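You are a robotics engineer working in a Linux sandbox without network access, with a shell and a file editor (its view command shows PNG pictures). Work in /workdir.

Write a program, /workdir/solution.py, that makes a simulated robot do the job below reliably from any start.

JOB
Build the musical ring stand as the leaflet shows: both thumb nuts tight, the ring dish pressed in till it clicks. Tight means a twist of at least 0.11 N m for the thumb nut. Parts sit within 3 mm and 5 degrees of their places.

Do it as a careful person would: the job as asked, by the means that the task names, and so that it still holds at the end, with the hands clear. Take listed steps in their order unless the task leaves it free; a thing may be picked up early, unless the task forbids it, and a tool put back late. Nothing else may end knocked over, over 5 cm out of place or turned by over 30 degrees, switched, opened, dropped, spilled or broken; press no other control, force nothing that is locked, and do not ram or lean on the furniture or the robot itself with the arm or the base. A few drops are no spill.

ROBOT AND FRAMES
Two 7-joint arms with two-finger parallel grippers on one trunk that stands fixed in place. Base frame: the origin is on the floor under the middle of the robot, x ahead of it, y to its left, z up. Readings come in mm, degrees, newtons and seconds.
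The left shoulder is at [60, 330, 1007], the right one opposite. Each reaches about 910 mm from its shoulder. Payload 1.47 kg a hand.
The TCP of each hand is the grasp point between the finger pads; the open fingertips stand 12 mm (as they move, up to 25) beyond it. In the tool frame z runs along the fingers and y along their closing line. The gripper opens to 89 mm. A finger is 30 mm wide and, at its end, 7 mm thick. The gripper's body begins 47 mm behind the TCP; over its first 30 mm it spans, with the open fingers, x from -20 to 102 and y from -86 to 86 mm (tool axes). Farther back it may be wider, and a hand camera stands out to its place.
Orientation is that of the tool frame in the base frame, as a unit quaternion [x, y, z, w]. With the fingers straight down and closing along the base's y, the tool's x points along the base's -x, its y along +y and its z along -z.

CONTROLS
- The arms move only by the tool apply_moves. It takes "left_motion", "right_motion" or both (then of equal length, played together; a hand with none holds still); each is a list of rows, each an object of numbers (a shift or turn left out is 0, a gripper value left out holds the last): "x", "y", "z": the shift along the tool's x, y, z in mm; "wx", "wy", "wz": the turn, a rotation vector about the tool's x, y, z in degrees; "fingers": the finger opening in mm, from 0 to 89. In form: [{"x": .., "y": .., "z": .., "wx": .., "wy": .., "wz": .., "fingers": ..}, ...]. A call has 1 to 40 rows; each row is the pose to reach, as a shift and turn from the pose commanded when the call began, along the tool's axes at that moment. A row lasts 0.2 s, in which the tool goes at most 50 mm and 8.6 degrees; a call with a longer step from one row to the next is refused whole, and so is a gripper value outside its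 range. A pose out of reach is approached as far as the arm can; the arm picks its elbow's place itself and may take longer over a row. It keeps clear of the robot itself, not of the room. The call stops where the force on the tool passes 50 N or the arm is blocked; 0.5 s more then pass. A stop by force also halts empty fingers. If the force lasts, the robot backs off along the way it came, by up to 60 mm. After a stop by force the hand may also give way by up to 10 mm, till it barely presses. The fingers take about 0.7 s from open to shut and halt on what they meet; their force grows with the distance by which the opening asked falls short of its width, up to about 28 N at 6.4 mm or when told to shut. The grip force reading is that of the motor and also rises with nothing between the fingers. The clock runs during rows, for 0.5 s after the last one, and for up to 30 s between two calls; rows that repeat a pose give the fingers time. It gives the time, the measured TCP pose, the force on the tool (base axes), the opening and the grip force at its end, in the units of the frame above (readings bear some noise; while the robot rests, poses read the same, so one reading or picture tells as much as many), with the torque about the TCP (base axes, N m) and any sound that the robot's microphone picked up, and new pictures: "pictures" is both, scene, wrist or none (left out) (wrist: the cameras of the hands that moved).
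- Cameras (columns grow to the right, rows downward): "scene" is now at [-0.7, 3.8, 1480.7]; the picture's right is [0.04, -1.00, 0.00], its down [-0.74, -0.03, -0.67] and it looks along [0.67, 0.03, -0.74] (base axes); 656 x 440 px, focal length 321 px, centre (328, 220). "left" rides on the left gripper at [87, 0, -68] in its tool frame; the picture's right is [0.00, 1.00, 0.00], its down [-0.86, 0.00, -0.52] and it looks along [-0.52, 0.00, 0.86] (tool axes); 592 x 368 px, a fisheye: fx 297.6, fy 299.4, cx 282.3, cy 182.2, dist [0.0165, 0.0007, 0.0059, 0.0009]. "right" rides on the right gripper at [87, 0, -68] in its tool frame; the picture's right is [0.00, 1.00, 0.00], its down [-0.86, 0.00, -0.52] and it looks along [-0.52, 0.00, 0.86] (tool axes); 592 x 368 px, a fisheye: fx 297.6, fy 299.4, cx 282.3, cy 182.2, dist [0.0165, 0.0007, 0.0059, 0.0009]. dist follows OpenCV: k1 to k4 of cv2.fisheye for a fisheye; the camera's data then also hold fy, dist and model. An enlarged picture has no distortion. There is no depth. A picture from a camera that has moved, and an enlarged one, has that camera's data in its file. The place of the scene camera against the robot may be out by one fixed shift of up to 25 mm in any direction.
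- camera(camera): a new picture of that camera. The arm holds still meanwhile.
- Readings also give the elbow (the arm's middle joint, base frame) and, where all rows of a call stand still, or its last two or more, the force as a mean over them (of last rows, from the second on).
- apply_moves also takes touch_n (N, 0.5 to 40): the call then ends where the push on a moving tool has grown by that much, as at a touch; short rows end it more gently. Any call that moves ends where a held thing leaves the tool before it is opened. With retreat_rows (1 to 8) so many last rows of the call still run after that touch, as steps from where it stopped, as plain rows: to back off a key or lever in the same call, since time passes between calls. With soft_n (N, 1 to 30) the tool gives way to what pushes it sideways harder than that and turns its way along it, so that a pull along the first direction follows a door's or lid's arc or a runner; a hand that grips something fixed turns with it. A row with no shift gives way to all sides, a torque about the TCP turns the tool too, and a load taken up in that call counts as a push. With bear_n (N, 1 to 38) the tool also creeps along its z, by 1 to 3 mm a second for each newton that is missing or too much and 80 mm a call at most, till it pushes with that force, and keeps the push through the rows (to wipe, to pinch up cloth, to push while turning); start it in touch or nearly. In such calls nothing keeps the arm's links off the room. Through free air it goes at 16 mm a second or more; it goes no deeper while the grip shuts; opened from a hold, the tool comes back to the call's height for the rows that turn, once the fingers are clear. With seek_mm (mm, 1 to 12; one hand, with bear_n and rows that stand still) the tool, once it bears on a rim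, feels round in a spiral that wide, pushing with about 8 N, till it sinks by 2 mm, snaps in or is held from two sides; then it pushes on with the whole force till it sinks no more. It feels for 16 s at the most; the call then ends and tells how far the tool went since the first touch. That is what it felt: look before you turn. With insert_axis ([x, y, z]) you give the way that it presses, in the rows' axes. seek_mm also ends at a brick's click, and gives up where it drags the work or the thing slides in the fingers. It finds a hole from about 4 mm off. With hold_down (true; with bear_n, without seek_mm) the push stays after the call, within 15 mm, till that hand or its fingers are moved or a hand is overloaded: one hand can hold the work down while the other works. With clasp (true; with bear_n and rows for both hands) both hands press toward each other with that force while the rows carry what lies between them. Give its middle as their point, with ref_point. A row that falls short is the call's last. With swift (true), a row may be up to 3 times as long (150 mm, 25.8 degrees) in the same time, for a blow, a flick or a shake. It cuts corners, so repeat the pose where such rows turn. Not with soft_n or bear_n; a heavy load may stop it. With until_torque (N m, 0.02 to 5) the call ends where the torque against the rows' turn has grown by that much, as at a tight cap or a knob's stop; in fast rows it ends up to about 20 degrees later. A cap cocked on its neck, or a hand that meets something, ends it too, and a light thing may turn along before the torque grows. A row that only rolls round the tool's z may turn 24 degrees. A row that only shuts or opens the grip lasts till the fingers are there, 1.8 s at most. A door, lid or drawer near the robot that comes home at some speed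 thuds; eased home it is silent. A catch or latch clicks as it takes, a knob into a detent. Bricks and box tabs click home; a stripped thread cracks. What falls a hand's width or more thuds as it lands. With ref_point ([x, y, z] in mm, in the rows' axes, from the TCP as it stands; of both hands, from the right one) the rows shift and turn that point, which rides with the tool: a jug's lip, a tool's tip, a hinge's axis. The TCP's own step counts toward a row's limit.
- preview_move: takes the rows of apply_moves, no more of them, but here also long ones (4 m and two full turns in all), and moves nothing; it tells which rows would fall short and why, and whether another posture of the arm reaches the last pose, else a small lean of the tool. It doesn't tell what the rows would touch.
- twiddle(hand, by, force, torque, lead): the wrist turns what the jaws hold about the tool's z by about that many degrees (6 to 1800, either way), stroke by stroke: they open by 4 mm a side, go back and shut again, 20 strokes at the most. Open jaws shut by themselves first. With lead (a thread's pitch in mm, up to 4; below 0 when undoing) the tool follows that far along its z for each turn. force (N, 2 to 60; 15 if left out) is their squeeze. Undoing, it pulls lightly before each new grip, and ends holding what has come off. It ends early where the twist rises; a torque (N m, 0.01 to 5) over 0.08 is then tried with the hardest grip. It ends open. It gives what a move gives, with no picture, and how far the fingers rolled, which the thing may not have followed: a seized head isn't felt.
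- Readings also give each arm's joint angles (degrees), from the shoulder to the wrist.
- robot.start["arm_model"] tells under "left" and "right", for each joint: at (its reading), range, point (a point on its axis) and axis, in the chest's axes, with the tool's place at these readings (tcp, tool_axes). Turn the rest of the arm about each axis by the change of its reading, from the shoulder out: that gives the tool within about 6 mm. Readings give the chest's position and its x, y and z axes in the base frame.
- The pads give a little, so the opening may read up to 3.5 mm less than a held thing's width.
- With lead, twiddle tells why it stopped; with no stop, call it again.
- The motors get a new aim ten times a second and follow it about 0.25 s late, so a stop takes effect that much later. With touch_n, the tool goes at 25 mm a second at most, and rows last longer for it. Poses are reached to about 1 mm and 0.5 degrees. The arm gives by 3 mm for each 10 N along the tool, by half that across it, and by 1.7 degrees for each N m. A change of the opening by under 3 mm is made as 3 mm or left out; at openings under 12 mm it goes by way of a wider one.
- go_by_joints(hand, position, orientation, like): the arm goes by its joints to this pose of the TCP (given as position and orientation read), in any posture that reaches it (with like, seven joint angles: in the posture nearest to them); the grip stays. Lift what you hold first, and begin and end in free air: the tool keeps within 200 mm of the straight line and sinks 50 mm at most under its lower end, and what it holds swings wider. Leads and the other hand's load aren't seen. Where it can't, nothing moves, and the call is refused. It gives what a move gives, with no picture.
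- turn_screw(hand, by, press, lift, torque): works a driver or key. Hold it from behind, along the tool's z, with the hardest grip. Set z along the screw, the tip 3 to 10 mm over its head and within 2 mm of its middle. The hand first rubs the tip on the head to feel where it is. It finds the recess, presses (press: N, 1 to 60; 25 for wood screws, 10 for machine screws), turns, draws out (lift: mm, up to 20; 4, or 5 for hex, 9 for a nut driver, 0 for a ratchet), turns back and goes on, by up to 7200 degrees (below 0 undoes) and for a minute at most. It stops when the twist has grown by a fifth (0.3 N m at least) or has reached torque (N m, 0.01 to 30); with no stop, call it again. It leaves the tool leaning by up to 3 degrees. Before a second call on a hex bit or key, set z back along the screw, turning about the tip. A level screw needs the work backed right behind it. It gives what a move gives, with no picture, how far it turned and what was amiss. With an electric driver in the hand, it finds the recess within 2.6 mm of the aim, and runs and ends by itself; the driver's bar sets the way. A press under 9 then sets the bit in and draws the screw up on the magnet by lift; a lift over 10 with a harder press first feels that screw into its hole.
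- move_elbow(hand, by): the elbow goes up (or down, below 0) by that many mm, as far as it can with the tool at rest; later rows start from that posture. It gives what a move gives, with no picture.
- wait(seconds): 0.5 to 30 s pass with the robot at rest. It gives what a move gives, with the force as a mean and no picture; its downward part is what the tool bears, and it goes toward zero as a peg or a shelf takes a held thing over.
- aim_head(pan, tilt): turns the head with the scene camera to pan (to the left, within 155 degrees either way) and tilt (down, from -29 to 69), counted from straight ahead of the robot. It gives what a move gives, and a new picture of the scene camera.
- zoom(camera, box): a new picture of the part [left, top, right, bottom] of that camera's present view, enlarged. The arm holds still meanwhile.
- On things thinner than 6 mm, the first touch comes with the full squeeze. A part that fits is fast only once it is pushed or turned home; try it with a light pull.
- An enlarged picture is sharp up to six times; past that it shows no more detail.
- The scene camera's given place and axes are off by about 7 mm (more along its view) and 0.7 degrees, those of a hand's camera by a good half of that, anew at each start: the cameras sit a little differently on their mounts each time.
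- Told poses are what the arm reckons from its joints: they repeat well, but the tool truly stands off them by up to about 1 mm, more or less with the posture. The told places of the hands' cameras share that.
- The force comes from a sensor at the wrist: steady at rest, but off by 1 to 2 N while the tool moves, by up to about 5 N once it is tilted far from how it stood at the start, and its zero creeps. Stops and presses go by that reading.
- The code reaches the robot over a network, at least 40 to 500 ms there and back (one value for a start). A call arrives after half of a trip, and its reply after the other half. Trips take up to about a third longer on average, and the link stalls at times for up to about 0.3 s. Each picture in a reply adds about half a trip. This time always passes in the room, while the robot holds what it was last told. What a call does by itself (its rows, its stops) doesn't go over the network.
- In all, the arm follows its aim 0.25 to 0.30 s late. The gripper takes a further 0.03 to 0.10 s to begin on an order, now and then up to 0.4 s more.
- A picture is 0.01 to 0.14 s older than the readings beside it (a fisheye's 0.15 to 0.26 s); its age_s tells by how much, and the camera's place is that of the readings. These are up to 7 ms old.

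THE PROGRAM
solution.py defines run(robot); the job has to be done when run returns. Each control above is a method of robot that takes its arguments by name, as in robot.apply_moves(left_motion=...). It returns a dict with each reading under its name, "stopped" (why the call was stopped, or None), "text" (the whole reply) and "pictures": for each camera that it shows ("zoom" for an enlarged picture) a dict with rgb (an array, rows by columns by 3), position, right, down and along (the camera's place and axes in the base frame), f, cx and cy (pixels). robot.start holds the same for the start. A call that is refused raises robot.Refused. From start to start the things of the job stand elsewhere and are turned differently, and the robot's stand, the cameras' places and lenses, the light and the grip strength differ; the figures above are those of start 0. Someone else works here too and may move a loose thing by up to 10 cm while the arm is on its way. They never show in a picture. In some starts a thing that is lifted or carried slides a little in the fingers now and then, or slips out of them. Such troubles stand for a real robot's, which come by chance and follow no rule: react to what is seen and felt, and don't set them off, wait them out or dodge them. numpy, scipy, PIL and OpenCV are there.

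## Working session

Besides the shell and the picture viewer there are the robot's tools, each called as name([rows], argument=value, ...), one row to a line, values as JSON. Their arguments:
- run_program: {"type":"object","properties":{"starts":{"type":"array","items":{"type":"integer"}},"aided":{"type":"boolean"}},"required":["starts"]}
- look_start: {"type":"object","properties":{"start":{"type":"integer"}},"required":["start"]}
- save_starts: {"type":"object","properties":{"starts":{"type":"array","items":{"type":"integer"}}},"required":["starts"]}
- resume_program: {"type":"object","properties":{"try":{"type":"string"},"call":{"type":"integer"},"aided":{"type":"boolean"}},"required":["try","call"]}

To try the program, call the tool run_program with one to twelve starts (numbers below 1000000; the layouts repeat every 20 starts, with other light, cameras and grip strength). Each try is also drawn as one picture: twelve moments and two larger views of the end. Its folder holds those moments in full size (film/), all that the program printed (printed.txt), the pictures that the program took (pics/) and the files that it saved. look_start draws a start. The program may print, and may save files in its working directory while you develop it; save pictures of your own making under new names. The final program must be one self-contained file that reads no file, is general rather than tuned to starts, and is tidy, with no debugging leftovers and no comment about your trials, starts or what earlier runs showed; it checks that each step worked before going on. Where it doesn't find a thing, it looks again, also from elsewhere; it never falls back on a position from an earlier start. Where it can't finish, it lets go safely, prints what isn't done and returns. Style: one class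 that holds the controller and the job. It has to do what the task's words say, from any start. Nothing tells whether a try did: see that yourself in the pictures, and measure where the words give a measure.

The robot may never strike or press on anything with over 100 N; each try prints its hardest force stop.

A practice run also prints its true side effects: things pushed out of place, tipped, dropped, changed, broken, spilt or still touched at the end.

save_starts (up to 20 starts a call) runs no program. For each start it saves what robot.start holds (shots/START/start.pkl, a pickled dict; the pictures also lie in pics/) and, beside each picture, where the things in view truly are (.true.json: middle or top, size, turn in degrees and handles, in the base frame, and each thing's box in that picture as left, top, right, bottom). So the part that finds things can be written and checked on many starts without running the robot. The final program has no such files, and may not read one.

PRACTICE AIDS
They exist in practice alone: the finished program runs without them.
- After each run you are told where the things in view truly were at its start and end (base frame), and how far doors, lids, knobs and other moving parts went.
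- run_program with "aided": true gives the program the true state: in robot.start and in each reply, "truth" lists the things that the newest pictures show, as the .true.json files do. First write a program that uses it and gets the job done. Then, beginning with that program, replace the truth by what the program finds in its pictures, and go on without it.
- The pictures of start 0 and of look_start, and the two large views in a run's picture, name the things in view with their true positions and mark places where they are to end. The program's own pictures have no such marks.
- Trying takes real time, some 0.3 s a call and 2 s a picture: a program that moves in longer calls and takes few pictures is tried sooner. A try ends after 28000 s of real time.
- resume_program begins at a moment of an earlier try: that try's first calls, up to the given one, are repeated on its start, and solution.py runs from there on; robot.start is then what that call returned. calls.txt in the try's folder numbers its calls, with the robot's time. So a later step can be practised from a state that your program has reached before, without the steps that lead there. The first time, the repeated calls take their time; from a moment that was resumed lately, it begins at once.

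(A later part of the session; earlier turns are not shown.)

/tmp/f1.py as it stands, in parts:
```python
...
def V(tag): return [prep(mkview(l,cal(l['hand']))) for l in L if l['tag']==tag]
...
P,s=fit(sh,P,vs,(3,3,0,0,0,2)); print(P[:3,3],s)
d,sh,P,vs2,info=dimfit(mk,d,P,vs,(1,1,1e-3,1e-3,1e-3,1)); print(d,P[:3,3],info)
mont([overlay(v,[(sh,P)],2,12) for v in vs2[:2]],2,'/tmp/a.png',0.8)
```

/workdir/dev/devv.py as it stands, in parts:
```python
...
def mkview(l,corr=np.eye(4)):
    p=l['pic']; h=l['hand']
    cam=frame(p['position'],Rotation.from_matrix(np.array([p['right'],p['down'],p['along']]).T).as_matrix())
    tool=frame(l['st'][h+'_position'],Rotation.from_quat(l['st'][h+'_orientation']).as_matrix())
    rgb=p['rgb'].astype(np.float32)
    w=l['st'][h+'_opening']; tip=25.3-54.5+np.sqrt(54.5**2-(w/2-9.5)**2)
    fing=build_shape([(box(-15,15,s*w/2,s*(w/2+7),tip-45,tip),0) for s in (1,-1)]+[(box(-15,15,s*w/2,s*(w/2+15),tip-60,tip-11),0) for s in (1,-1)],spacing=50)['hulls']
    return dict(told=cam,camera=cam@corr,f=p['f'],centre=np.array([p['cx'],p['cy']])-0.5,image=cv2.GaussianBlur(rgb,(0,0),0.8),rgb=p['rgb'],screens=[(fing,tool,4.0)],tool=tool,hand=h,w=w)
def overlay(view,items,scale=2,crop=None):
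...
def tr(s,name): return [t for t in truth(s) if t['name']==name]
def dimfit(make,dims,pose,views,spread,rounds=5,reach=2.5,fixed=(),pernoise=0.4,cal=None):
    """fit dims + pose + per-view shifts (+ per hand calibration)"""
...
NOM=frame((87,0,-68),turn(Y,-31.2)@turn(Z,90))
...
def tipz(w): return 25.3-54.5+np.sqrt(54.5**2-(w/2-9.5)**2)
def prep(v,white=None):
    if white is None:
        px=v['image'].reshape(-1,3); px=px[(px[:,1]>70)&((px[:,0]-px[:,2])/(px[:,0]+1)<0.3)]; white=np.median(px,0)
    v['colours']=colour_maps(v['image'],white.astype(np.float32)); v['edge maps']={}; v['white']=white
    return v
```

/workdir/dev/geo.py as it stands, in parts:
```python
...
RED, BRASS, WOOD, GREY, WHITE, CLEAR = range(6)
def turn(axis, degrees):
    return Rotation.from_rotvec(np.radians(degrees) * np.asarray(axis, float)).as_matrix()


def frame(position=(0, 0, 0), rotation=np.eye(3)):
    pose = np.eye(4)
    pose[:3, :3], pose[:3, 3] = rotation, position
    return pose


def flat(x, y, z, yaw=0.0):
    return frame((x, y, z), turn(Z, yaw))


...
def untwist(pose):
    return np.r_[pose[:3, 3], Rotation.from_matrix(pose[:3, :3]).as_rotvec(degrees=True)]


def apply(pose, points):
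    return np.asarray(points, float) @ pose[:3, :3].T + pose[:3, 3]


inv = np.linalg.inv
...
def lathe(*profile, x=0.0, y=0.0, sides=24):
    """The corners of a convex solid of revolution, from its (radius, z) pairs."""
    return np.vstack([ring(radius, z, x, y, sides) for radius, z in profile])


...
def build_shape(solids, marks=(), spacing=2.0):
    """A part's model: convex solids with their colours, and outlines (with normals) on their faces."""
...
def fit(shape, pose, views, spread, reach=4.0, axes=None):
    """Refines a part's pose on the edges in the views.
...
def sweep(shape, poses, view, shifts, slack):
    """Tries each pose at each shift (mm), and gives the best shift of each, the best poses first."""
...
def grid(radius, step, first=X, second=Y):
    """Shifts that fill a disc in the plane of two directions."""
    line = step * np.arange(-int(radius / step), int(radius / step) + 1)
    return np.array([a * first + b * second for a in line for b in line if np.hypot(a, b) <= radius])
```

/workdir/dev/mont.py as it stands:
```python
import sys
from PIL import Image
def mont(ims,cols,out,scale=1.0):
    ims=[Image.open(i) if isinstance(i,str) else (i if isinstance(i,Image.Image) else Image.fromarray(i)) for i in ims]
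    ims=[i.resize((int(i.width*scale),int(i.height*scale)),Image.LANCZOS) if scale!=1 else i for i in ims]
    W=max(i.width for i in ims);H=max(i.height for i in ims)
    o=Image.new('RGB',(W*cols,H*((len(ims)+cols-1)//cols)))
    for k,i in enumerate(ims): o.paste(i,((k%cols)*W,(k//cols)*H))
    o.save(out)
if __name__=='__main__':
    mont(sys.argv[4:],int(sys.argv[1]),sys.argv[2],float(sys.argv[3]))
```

View /tmp/a.png

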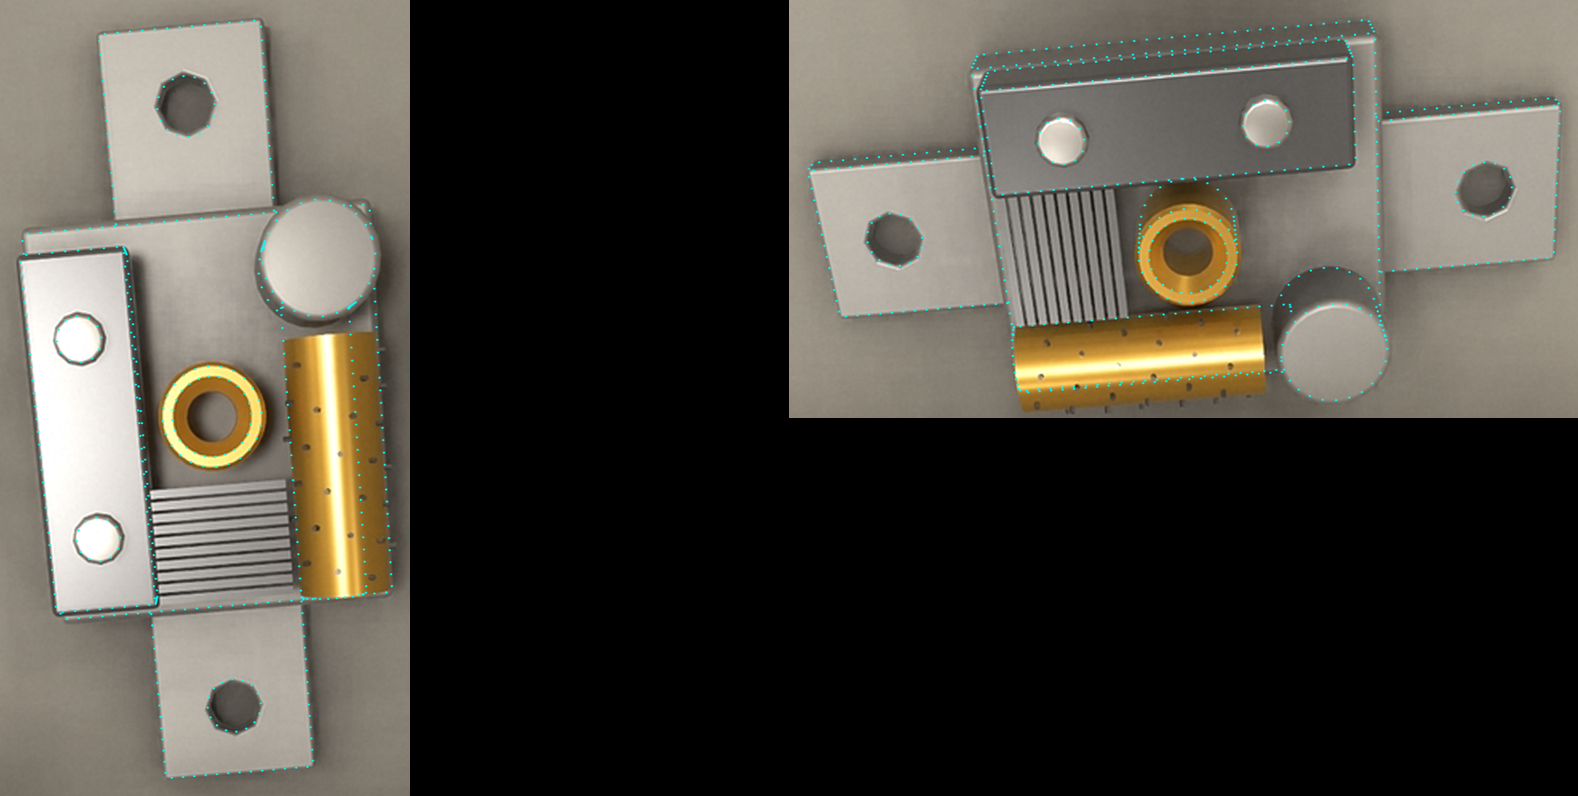

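```bash
cd /workdir/dev; sed -i 's/^d=dict(ew.*/d=dict(ew=9.7,et=3,bx=23.5,bt=6.5,sr=5.8,st=17.4,dr=5.6,dx0=-9.3,dx1=22.3,dy=14.7,dz=13,kr=6.45,kt=18,kx=-16.6,ky=13.5,cx0=-20,cx1=21.5,cy0=-20.6,cy1=-8.6,ct=15.2,hr=3.5,ir=4.6,scr=2.7,sct=16.8,scy=-14.6,s0=-10,s1=13)/; s/(1,1,1e-3,1e-3,1e-3,1)); print(d,P\[:3,3\],info)/(1,1,1e-3,1e-3,1e-3,1),reach=1.0); print(d,info["med"])/' /tmp/f1.py
cat >> /tmp/f1.py <<'E'
ims=[overlay(v,[(sh,P)],1,12) for v in vs2[1:3]]
def mkp(d):
    return build_shape([(box(-110,110,-d['w'],d['w'],0,18),WOOD)]+[(box(d['lx']-52.5,d['lx']+52.5,y-2,y+2,7,61),BRASS) for y in (d['ly0'],d['ly1'])]+[(box(x-2,x+2,-37.5,37.5,7,61),BRASS) for x in (d['sx0'],d['sx1'])],spacing=3)
d=dict(w=52.5,lx=-44.5,ly0=-22,ly1=22,sx0=41,sx1=81)
vs=V('pane holder'); t=tr(1,'pane holder')[0]; sh=mkp(d)
P,s=fit(sh,flat(*t['centre'][:2],740,t['yaw']),vs,(3,3,0,0,0,2)); print(P[:3,3],s)
d,sh,P,vs2,info=dimfit(mkp,d,P,vs,(1,1,1e-3,1e-3,1e-3,1),reach=2); print(d,info['med'])
ims+=[overlay(vs2[0],[(sh,P)],1,12)]
L0=pickle.load(open('../runs/003_start0/log.pkl','rb'))
ims+=[l['pic']['rgb'] for l in L0 if l['tag'] in('dish','panes') and 'dist' not in l['pic']][:3]
mont(ims,3,'/tmp/a.png',0.8)
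print([(i,l['tag']) for i,l in enumerate(L0) if 'dist' not in l['pic']])
E
python3 /tmp/f1.py
```

```text
<class 'dict'> {'right': (4, 4), 'left': (4, 4)}
[ 488.44 -180.14  740.  ] 0.634809294169224
{'ew': 9.72, 'et': 3.31, 'bx': 23.46, 'bt': 6.84, 'sr': 5.8, 'st': 17.71, 'dr': 5.56, 'dx0': -9.89, 'dx1': 22.12, 'dy': 14.62, 'dz': 13.09, 'kr': 6.43, 'kt': 18.36, 'kx': -16.58, 'ky': 13.52, 'cx0': -20.04, 'cx1': 21.51, 'cy0': -20.57, 'cy1': -8.57, 'ct': 15.46, 'hr': 3.55, 'ir': 4.62, 'scr': 2.66, 'sct': 17.05, 'scy': -14.59, 's0': -10.04, 's1': 13.05} 0.35773249854711636
[478.02 327.97 740.  ] 0.7109464082098061
{'w': 52.43, 'lx': -44.99, 'ly0': -22.37, 'ly1': 21.67, 'sx0': 42.29, 'sx1': 82.39} 0.27610984700382074
[(1, 'plinth'), (3, 'plinth'), (5, 'nut'), (7, 'nut'), (9, 'cover'), (11, 'panes'), (13, 'panes'), (15, 'movement'), (17, 'movement'), (19, 'dish'), (21, 'dish'), (23, 'pillar'), (25, 'pillar')]
```

View /tmp/a.png

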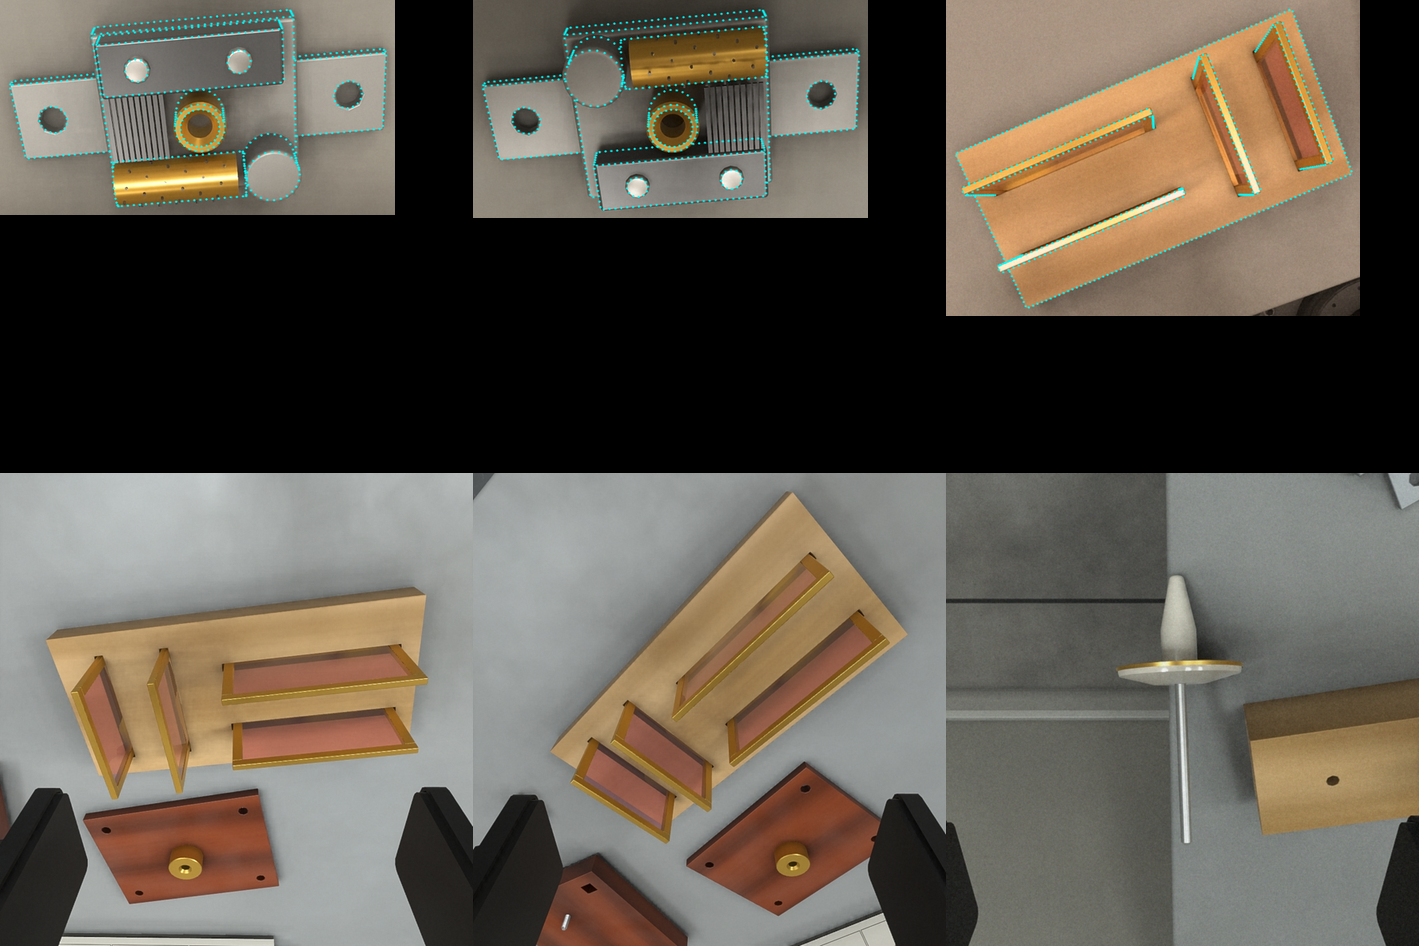

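```bash
cd /workdir/dev; cat > /tmp/f2.py <<'E'
import sys; sys.path.insert(0,'/workdir/dev')
from devv import *
L=pickle.load(open('../runs/007_start1/log.pkl','rb'))
L0=pickle.load(open('../runs/003_start0/log.pkl','rb'))
C=pickle.load(open('cals.pkl','rb'))[1]
def mk(d):
    return build_shape([(lathe((1,0),(d['r'],1.5),(d['r'],d['z0']),sides=12),GREY),(lathe((d['r0'],d['z0']),(d['r1'],d['z1']),sides=36),WHITE),(lathe((d['r1'],d['z1']),(d['r1'],d['z2']),sides=36),BRASS),
       (lathe((d['c0'],d['z2']),(d['c1'],d['z3']),(d['c2'],d['z4']),(d['c3'],d['z5'])),WHITE)],spacing=1.5)
d=dict(r=2,z0=73,r0=26,r1=27.5,z1=76,z2=78.5,c0=7.9,c1=7.9,z3=95,c2=3.3,z4=119,c3=2,z5=120.3)
def pose(s):
    t=tr(s,'ring dish')[0]; R=turn(Z,t['yaw']+180)@turn(Y,t['tilt']); return frame(np.array(t['centre'])-R@[0,0,60],R)
ims=[]
for s,vs in ((0,[prep(mkview(L0[i])) for i in (19,21)]),(1,[prep(mkview(L[i],C['left'])) for i in (18,19)])):
    sh=mk(d); vv=[]
    P0=pose(s)
    best=max((sweep(sh,[P],vs[0],grid(8,1),1)[0] for P in (P0,frame(P0[:3,3]+P0[:3,2]*60)@frame((0,0,0),turn(Z,180))@frame(-P0[:3,2]*60,P0[:3,:3]))),key=lambda e:e[0])[1]
    print(best[:3,2],tr(s,'ring dish')[0]['yaw'])
    if s==0:
        for v in vs:
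            Q=sweep(sh,[best],v,grid(10,1),1)[0][1]; Q,_=fit(sh,Q,[v],(3,3,3,2,2,0)); v['camera']=best@inv(Q)@v['camera']
    P,sc=fit(sh,best,vs,(3,3,3,2,2,0)); print(sc)
    e,sh,P,vs2,info=dimfit(mk,d,P,vs,(1,1,1,1,1,1e-3),reach=2,fixed=('z5',),pernoise=3 if s==0 else .4); print(e,info['med'],np.degrees(np.arccos(P[2,2])),apply(P,sh['corners'])[:,2].min())
    ims+=[overlay(v,[(sh,P)],2,12) for v in vs2]
mont(ims,4,'/tmp/a.png',0.7)
E
python3 /tmp/f2.py
```

```text
[ 0.65  0.56 -0.52] -139.0
0.3903002309468822
{'r': 1.79, 'z0': 72.42, 'r0': 25.76, 'r1': 27.18, 'z1': 75.92, 'z2': 79.35, 'c0': 7.9, 'c1': 7.9, 'z3': 95.0, 'c2': 4.5, 'z4': 120.24, 'c3': 2.0, 'z5': 120.3} 0.7429573224625157 120.48353078952654 738.1982868189342
[ 0.24 -0.82 -0.52] -74.0
0.24266365688487584
{'r': 1.89, 'z0': 73.12, 'r0': 27.37, 'r1': 27.51, 'z1': 76.48, 'z2': 76.93, 'c0': 7.9, 'c1': 7.27, 'z3': 94.93, 'c2': 4.21, 'z4': 121.28, 'c3': 2.0, 'z5': 120.3} 0.8607146540066819 122.368934212814 736.0603655823845
```

View /tmp/a.png

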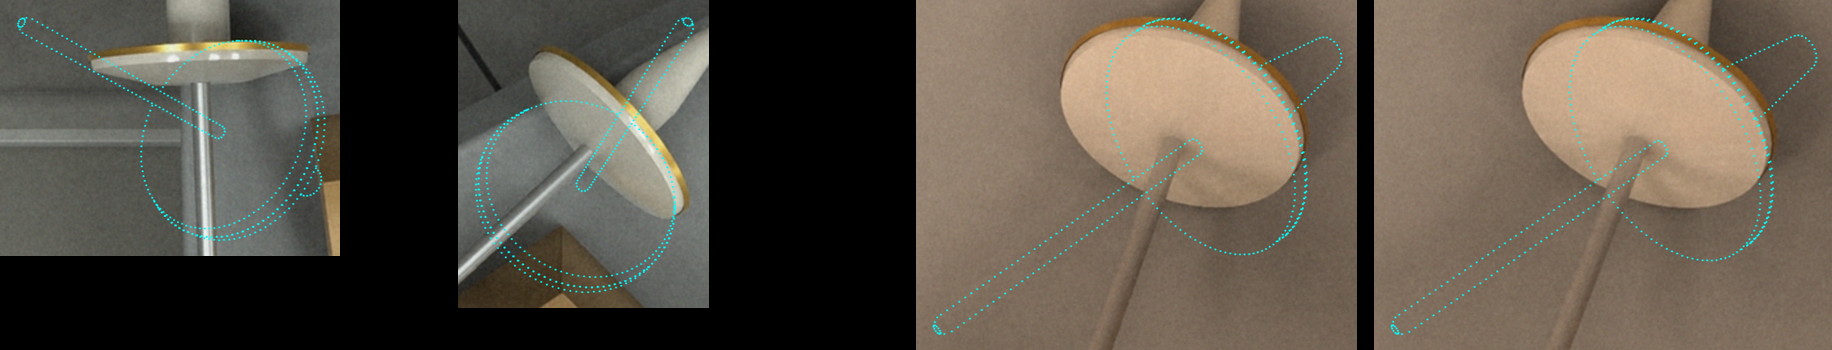

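```bash
cd /workdir/dev; python3 - <<'E'
s=open('/tmp/f2.py').read()
s=s.replace("def pose(s):","def pose(s,a=0):").replace("t['yaw']+180","a")
i=s.index("    best=max("); j=s.index("    print(best")
s=s[:i]+"    best=sweep(sh,[pose(s,a) for a in range(0,360,3)],vs[0],grid(8,1),1)[0][1]\n"+s[j:]
open('/tmp/f2.py','w').write(s)
E
python3 /tmp/f2.py
```

```text
[-0.86 -0.04 -0.52] -139.0
0.6489241223103058
{'r': 1.22, 'z0': 74.41, 'r0': 27.44, 'r1': 27.87, 'z1': 76.74, 'z2': 78.56, 'c0': 7.76, 'c1': 7.95, 'z3': 94.49, 'c2': 2.66, 'z4': 119.23, 'c3': 0.46, 'z5': 120.3} 0.5094480342560547 120.81544157287261 739.7772977131676
[ 0.67 -0.54 -0.52] -74.0
0.6880630630630631
{'r': 2.32, 'z0': 72.8, 'r0': 26.99, 'r1': 27.33, 'z1': 75.25, 'z2': 77.63, 'c0': 7.9, 'c1': 7.59, 'z3': 94.93, 'c2': 3.23, 'z4': 115.02, 'c3': 0.9, 'z5': 120.3} 0.24903845318247336 121.06923632292867 740.5958993397659
```

View /tmp/a.png

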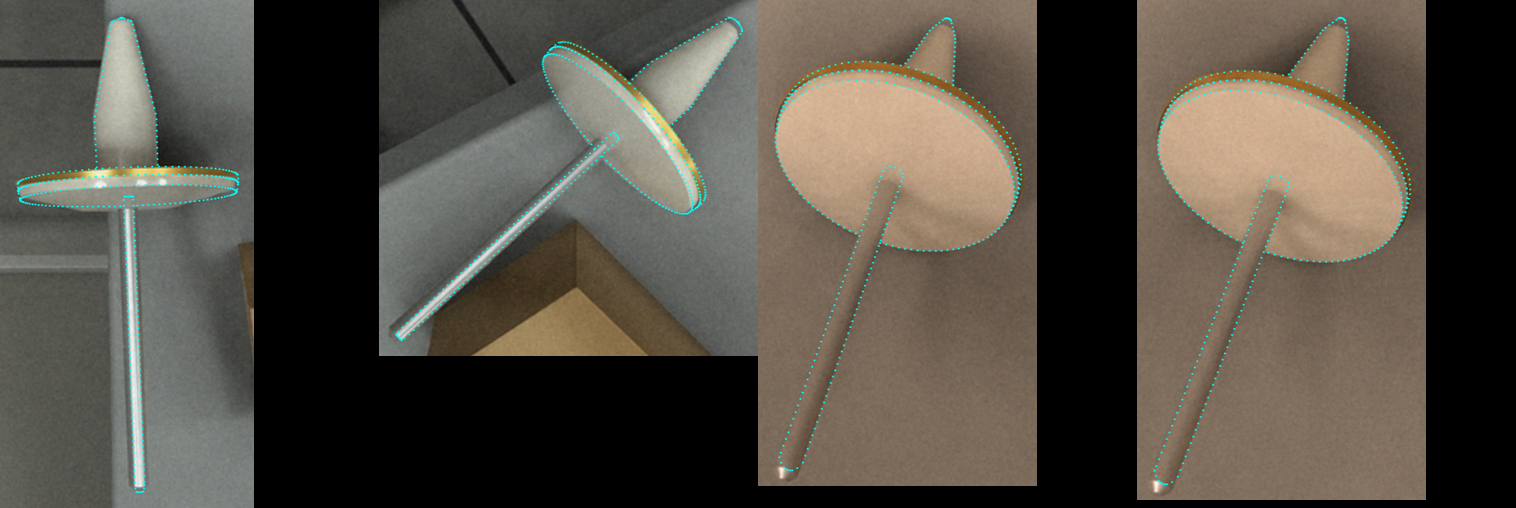

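```bash
cd /workdir/dev; python3 - <<'E'
from devv import *
M=[]
for s in range(20):
    st=pickle.load(open(f'../shots/{s}/start.pkl','rb'))
    for h in('left','right'):
        p=st['pictures'][h]; cam=frame(p['position'],Rotation.from_matrix(np.array([p['right'],p['down'],p['along']]).T).as_matrix())
        tool=frame(st[h+'_position'],Rotation.from_quat(st[h+'_orientation']).as_matrix())
        M.append(untwist(inv(tool)@cam@inv(frame((0,0,0),NOM[:3,:3]))))
M=np.array(M); print(M.mean(0),M.std(0)); print(st['left_orientation'],st['left_position'],st['left_ft_torque'],[k for k in st],{k:v for k,v in p.items() if k!='rgb'})
L=pickle.load(open('../runs/007_start1/log.pkl','rb')); print({k:v for k,v in L[3]['pic'].items() if k!='rgb'}); print(L[3]['st']['text'][:1500])
E
ls /tmp/*.py; ls ../runs; head -20 ../runs/007_start1/calls.txt
```

```text
[ 86.58  -0.04 -67.84   0.01   0.08   0.  ] [0.31 0.37 0.53 0.05 0.05 0.06]
[-0.002, 1.0, -0.001, 0.0] [437.3, 153.4, 1008.0] [0.0, 0.0, 0.0] ['stopped', 'text', 't', 'left_position', 'left_orientation', 'left_ft_force', 'left_ft_torque', 'left_opening', 'left_finger_force', 'left_joint angles', 'left_elbow', 'right_position', 'right_orientation', 'right_ft_force', 'right_ft_torque', 'right_opening', 'right_finger_force', 'right_joint angles', 'right_elbow', 'chest position', 'chest axes', 'head pan, tilt', 'pictures', 'arm_model'] {'position': array([ 303.4, -249.3, 1127.1]), 'right': array([-0.,  1., -0.]), 'down': array([0.86, 0.  , 0.52]), 'along': array([ 0.52, -0.  , -0.86]), 'f': 297.6, 'cx': 282.3, 'cy': 182.2, 'fy': 299.4, 'dist': array([0.02, 0.  , 0.01, 0.  ]), 'model': 'fisheye', 'age_s': 0.241}
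{'position': array([ 491.7, -178.1,  938.7]), 'right': array([ 0.35, -0.94, -0.  ]), 'down': array([-0.92, -0.34,  0.19]), 'along': array([-0.18, -0.07, -0.98]), 'f': 926.6, 'cx': 291.7, 'cy': 469.7, 'age_s': 0.23}
3.11 times; it has an f, cx and cy of its own
/tmp/f1.py
/tmp/f2.py
/tmp/lay.py
/tmp/t.py
002_start0
003_start0
004_start0
005_start0
006_start1
006_start17
006_start2
006_start7
006_start8
007_start1
007_start17
007_start2
1 4.8 s go_by_joints
2 7.5 s go_by_joints
3 9.9 s apply_moves
4 10.7 s apply_moves
5 10.9 s zoom
6 12.2 s apply_moves
7 12.3 s zoom
8 13.6 s apply_moves
9 13.7 s zoom
10 15.2 s apply_moves
11 16.1 s apply_moves
12 18.3 s apply_moves
13 19.9 s apply_moves
14 21.1 s apply_moves
15 21.2 s camera
16 21.4 s zoom
17 22.7 s apply_moves
18 24.3 s apply_moves
19 27.7 s apply_moves
20 28.9 s apply_moves
```

```bash
cd /workdir/dev; python3 - <<'E'
from devv import *
for s in (1,2,17):
    L=pickle.load(open(f'../runs/007_start{s}/log.pkl','rb'))
    C=pickle.load(open('cals.pkl','rb'))[s]
    for l in L:
        if l['tag']=='fingers' and l['st'][l['hand']+'_opening']<60:
            v=mkview(l); print(s,l['hand'],untwist(inv(v['tool'])@v['told']@inv(frame((0,0,0),NOM[:3,:3]))), untwist(C[l['hand']]) if v['w']<30 else '')
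print(repr(l['pic']['right'].tolist()), l['st']['left_orientation'])
E
```

```text
1 right [ 87.16   0.   -68.09  -0.03   0.11   0.03] 
1 right [ 87.16   0.   -68.09  -0.03   0.11   0.03] [-0.89  3.11  6.76  0.05  0.11  0.21]
1 left [ 86.     0.44 -67.62  -0.03   0.11  -0.  ] 
1 left [ 86.     0.44 -67.62  -0.03   0.11  -0.  ] [ 2.45  0.39 -2.27  0.49  0.21  0.19]
2 right [ 86.74  -0.2  -68.14  -0.01   0.15   0.05] 
2 right [ 86.74  -0.2  -68.14  -0.01   0.15   0.05] [ 0.02  1.19  1.19  0.07 -0.06  0.11]
2 left [ 86.46  -0.1  -66.88  -0.02   0.06   0.05] 
2 left [ 86.46  -0.1  -66.88  -0.02   0.06   0.05] [-3.1  -1.14  5.76 -0.3  -0.   -0.09]
17 right [ 87.08  -0.2  -68.03   0.04   0.12  -0.07] 
17 right [ 87.08  -0.2  -68.03   0.04   0.12  -0.07] [-2.   -0.22  1.2  -0.13 -0.18  0.05]
17 left [ 86.65  -0.09 -66.95  -0.11   0.05  -0.1 ] 
17 left [ 86.65  -0.09 -66.95  -0.12   0.06  -0.1 ] [ 0.99 -0.16 -2.98  0.19  0.18  0.08]
[-0.0014, -1.0, 0.0] [0.898, -0.001, 0.441, -0.001]
```

```bash
cd /workdir/dev; python3 - <<'E'
from devv import *
for s in (1,2,17):
    st=pickle.load(open(f'../shots/{s}/start.pkl','rb'))
    for h in('right','left'):
        p=st['pictures'][h]; cam=frame(p['position'],Rotation.from_matrix(np.array([p['right'],p['down'],p['along']]).T).as_matrix())
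        tool=frame(st[h+'_position'],Rotation.from_quat(st[h+'_orientation']).as_matrix())
        print(s,h,untwist(inv(tool)@cam@inv(frame((0,0,0),NOM[:3,:3]))))
E
grep -h "" ../runs/004_start0/printed.txt | head -12 | cut -c1-200; grep -h "" ../runs/005_start0/printed.txt | head -24 | cut -c1-160
```

```text
1 right [ 86.5   -0.3  -68.2   -0.02   0.05   0.03]
1 left [ 86.6   -0.4  -67.4   -0.     0.06   0.03]
2 right [ 86.5    0.03 -68.5   -0.03   0.05   0.05]
2 left [ 86.3    0.17 -67.6    0.     0.06   0.13]
17 right [ 86.3   -0.14 -68.2    0.04   0.     0.02]
17 left [ 86.07   0.26 -67.07   0.14   0.11   0.01]
joints left [ 10.  -5.   0. 117.   0.  68.  10.] -> [14.3, -5.3, -3.8, 117.4, -0.4, 68.0, 11.0] [-0.1  0.2 -0.6] 4.2 None
joints right [  4.  -7.   0. 111.  -0.  76.   4.] -> [4.5, -7.4, -0.5, 111.3, 0.0, 76.1, 4.0] [0.2 0.4 0.3] 3.7 None
move left [560. 230. 900.] err [ 0.2 -0.6  0.9] [-0.34  0.11 -0.34] None [14.3, 11.7, -3.2, 113.7, 1.1, 54.6, 10.2] [0.0, -0.2, 0.5] 88.8
move left [560. 230. 900.] err [ 0.3 -0.3 -0.7] [ 0.23 -0.    0.23] None [14.5, 11.8, -3.3, 113.9, 0.5, 54.4, 11.2] [0.2, 0.3, 0.4] 88.8
move left [560. 230. 900.] err [0.  0.3 0.3] [ 0.23 -0.    0.23] None [14.5, 11.7, -3.3, 113.9, 0.6, 54.5, 11.2] [-0.5, 0.1, 0.1] 88.8
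move left [560. 230. 900.] err [0.  0.4 0.3] [-0.34  0.   -0.34] None [14.2, 11.6, -3.2, 114.0, 1.1, 54.3, 10.1] [0.0, 0.2, 0.4] 88.8
move left [560.3 230.  900. ] err [-0.2  0.  -0.6] [ 0.23 -0.    0.23] None [14.5, 11.7, -3.3, 114.0, 0.5, 54.3, 11.2] [0.1, 0.1, 0.0] 88.8
move left [560.3 230.3 900. ] err [-0.1 -0.2  0.2] [-0.34  0.   -0.34] None [14.2, 11.6, -3.2, 114.0, 1.1, 54.3, 10.1] [0.0, -0.4, 0.2] 88.8
move left [560.3 230.3 899.7] err [-0.2 -0.4  0.5] [ 0.23 -0.    0.23] None [14.5, 11.6, -3.3, 113.9, 0.5, 54.5, 11.2] [0.0, 0.0, 0.3] 88.8
move left [561.3 230.3 899.7] err [ 0.3  0.7 -0.8] [ 0.23 -0.    0.23] None [14.4, 12.0, -3.3, 113.7, 0.6, 54.4, 11.0] [-0.3, 0.0, 0.2] 88.8
move left [561.3 229.3 899.7] err [ 0.1 -0.3  0.5] [-0.34  0.   -0.34] None [14.3, 11.9, -3.2, 113.7, 1.1, 54.4, 10.2] [0.0, -0.1, 0.1] 88.8
move left [561.3 229.3 889.7] err [-0.3 -0.5 -0.8] [ 0.23 -0.   -0.34] None [14.5, 12.7, -3.1, 114.5, 0.6, 52.8, 10.8] [0.2, 0.0, 0.3] 88.8
joints left [ 22.  17.   0. 107.   0.  56.  22.] -> [21.3, 16.6, 0.5, 107.2, -0.1, 56.0, 21.9] [-0.1  0.2 -0.3] 4.4 None
0.0 0.0 0.0 0.0 0.0 0.0 | -0.10  0.00  0.00 -0.11  0.23 -0.00 | 21.3 16.6 0.5 107.2 -0.1 56.0 21.8
0.0 0.0 0.0 0.0 0.0 0.0 | -0.10  0.00  0.00 -0.11  0.23 -0.00 | 21.3 16.6 0.5 107.2 -0.1 56.0 21.8
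0.3 0.0 0.0 0.0 0.0 0.0 | -0.40  0.00  0.00 -0.11  0.23 -0.00 | 21.3 16.6 0.5 107.2 -0.1 56.0 21.8
0.6 0.0 0.0 0.0 0.0 0.0 | -0.70  0.00  0.00 -0.11  0.23 -0.00 | 21.3 16.6 0.5 107.2 -0.1 56.0 21.8
0.9 0.0 0.0 0.0 0.0 0.0 |  0.20 -0.20 -0.20 -0.11  0.23 -0.00 | 21.3 16.8 0.5 107.0 -0.1 56.1 21.8
1.2 0.0 0.0 0.0 0.0 0.0 | -0.20 -0.20 -0.10 -0.11  0.23 -0.00 | 21.3 16.8 0.5 107.0 -0.1 56.0 21.8
1.5 0.0 0.0 0.0 0.0 0.0 | -0.50 -0.20 -0.10 -0.11  0.23 -0.00 | 21.3 16.8 0.5 107.0 -0.1 56.0 21.8
1.2 0.0 0.0 0.0 0.0 0.0 | -0.20 -0.20 -0.10 -0.11  0.23 -0.00 | 21.3 16.8 0.5 107.0 -0.1 56.0 21.8
0.9 0.0 0.0 0.0 0.0 0.0 |  0.10 -0.20 -0.10 -0.11  0.23 -0.00 | 21.3 16.8 0.5 107.0 -0.1 56.0 21.8
0.6 0.0 0.0 0.0 0.0 0.0 |  0.40 -0.20 -0.10 -0.11  0.23 -0.00 | 21.3 16.8 0.5 107.0 -0.1 56.0 21.8
0.3 0.0 0.0 0.0 0.0 0.0 | -0.40  0.20  0.10 -0.11  0.11 -0.00 | 21.3 16.6 0.5 107.2 -0.1 56.0 21.8
-0.0 0.0 0.0 0.0 0.0 0.0 |  0.10  0.10  0.00 -0.11  0.23 -0.00 | 21.3 16.6 0.5 107.2 -0.1 56.0 21.8
-0.0 0.3 0.0 0.0 0.0 0.0 |  0.00 -0.20  0.00 -0.11  0.23 -0.00 | 21.3 16.6 0.5 107.2 -0.1 56.0 21.8
-0.0 0.6 0.0 0.0 0.0 0.0 |  0.00  0.50 -0.10 -0.11  0.23 -0.00 | 21.4 16.7 0.5 107.1 -0.1 56.0 22.0
-0.0 0.9 0.0 0.0 0.0 0.0 |  0.00  0.10  0.00 -0.11  0.23 -0.00 | 21.4 16.7 0.5 107.1 -0.1 56.0 21.9
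-0.0 1.2 0.0 0.0 0.0 0.0 |  0.00 -0.20  0.00 -0.11  0.23 -0.00 | 21.4 16.7 0.5 107.1 -0.1 56.0 21.9
-0.0 0.9 0.0 0.0 0.0 0.0 |  0.00  0.10  0.00 -0.11  0.23 -0.00 | 21.4 16.7 0.5 107.1 -0.1 56.0 21.9
-0.0 0.6 0.0 0.0 0.0 0.0 |  0.00  0.40  0.00 -0.11  0.23 -0.00 | 21.4 16.7 0.5 107.1 -0.1 56.0 21.9
-0.0 0.3 0.0 0.0 0.0 0.0 |  0.10 -0.60  0.00 -0.11  0.11 -0.00 | 21.3 16.6 0.5 107.2 -0.1 56.0 21.8
-0.0 -0.0 0.0 0.0 0.0 0.0 |  0.10 -0.20 -0.10 -0.11  0.23 -0.00 | 21.3 16.6 0.5 107.2 -0.1 56.0 21.8
-0.0 -0.0 0.0 0.0 0.0 0.2 |  0.10 -0.20 -0.10 -0.11  0.23 -0.20 | 21.3 16.6 0.5 107.2 -0.1 56.0 21.8
-0.0 -0.0 0.0 0.0 0.0 0.4 |  0.10 -0.20 -0.10 -0.11  0.23  0.06 | 21.2 16.6 0.6 107.2 -0.1 56.0 21.3
-0.0 -0.0 0.0 0.0 0.0 0.6 |  0.10 -0.20 -0.10 -0.11  0.23 -0.14 | 21.2 16.6 0.6 107.2 -0.1 56.0 21.3
```

```bash
cd /workdir/dev; python3 - <<'E'
from devv import *
M=frame((86.6,0,-67.8),turn(Y,-31.12)@turn(Z,90))
print(apply(M@inv(NOM),[(1.26,0,11.79),(1.26,0,22.49),(1.26,0,24.8)]), [tipz(w) for w in (88.8,50,20)])
print(np.round(M[:3,:3],3).T)
ims=[]
for s in (7,8):
    L=[l for l in pickle.load(open(f'../runs/006_start{s}/log.pkl','rb')) if l['tag']=='survey']
    ims+=[l['pic']['rgb'] for l in L]
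    print([(l['pic']['position'].tolist(),l['pic']['f'],l['pic']['cx'],l['pic']['cy']) for l in L][:2])
mont(ims,4,'/tmp/a.png',0.62)
E
cat e4.py | head -30
```

```text
[[ 0.97  0.   12.11]
 [ 0.99  0.   22.81]
 [ 0.99  0.   25.12]] [np.float64(12.659765885632947), np.float64(23.049401910452527), np.float64(25.297706373754853)]
[[ 0.    1.    0.  ]
 [-0.86  0.   -0.52]
 [-0.52  0.    0.86]]
[([620.2, -369.5, 1230.3], 513.8, 297.8, 358.5), ([618.8, -119.1, 1230.9], 516.8, 296.5, 354.5)]
[([620.0, -369.9, 1230.2], 513.8, 297.8, 357.4), ([619.6, -120.4, 1229.9], 513.8, 297.8, 357.4)]
def run(robot):
    import builtins; pr=builtins.print; builtins.print=lambda *a,**k:None
    b=Bot(robot)
    try:
        T={t['name']:t for t in robot.start['truth']}
        R=down(180,28)
        def at(y): return np.array([620,y,1230])-R@[87,0,-68]
        joints(b,'right',at(-370),R); joints(b,'left',at(380),R)
        for h,ys in (('right',(-370,-120)),('left',(380,130))):
            for k,y in enumerate(ys):
                if k: b.move(h,at(y),R)
                f=b.snap(h,'surveyfull'); b.zoom_at(h,f,[640,y,740],185*490/297.6,'survey')
            for w in (89,45,10):
                b.grip(h,w); r=b.call('zoom',camera=h,box=[120,190,445,368] if w==89 else [180,170,385,330]); b.keep(r['pictures']['zoom'],'fingers',h)
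            b.grip(h,89)
            P=np.array(T['wooden plinth']['centre'])
            if np.hypot(P[0]-60,abs(P[1])+330)<690:
                b.move(h,P+[0,0,140],down(180))
                for yaw in (110,40,110,180,250,320,250,180):
                    b.move(h,P+[0,0,140],down(yaw))
                    if not any(l['tag']=='cal%d'%yaw and l['hand']==h for l in b.log):
                        b.zoom_at(h,b.snap(h,'full'),P,140,'cal%d'%yaw)
                for yaw,tl in ((180,35),(150,55),(210,-15)):
                    Rr=down(yaw+(25 if h=='right' else -25),tl)
                    b.move(h,P-Rr@[0,0,130],Rr); b.zoom_at(h,b.snap(h,'full'),P,140,'caltilt')
            b.move(h,at(ys[0]),R)
    finally:
        b.log=[l for l in b.log if l['tag']!='full']; b.save(); builtins.print=pr
```

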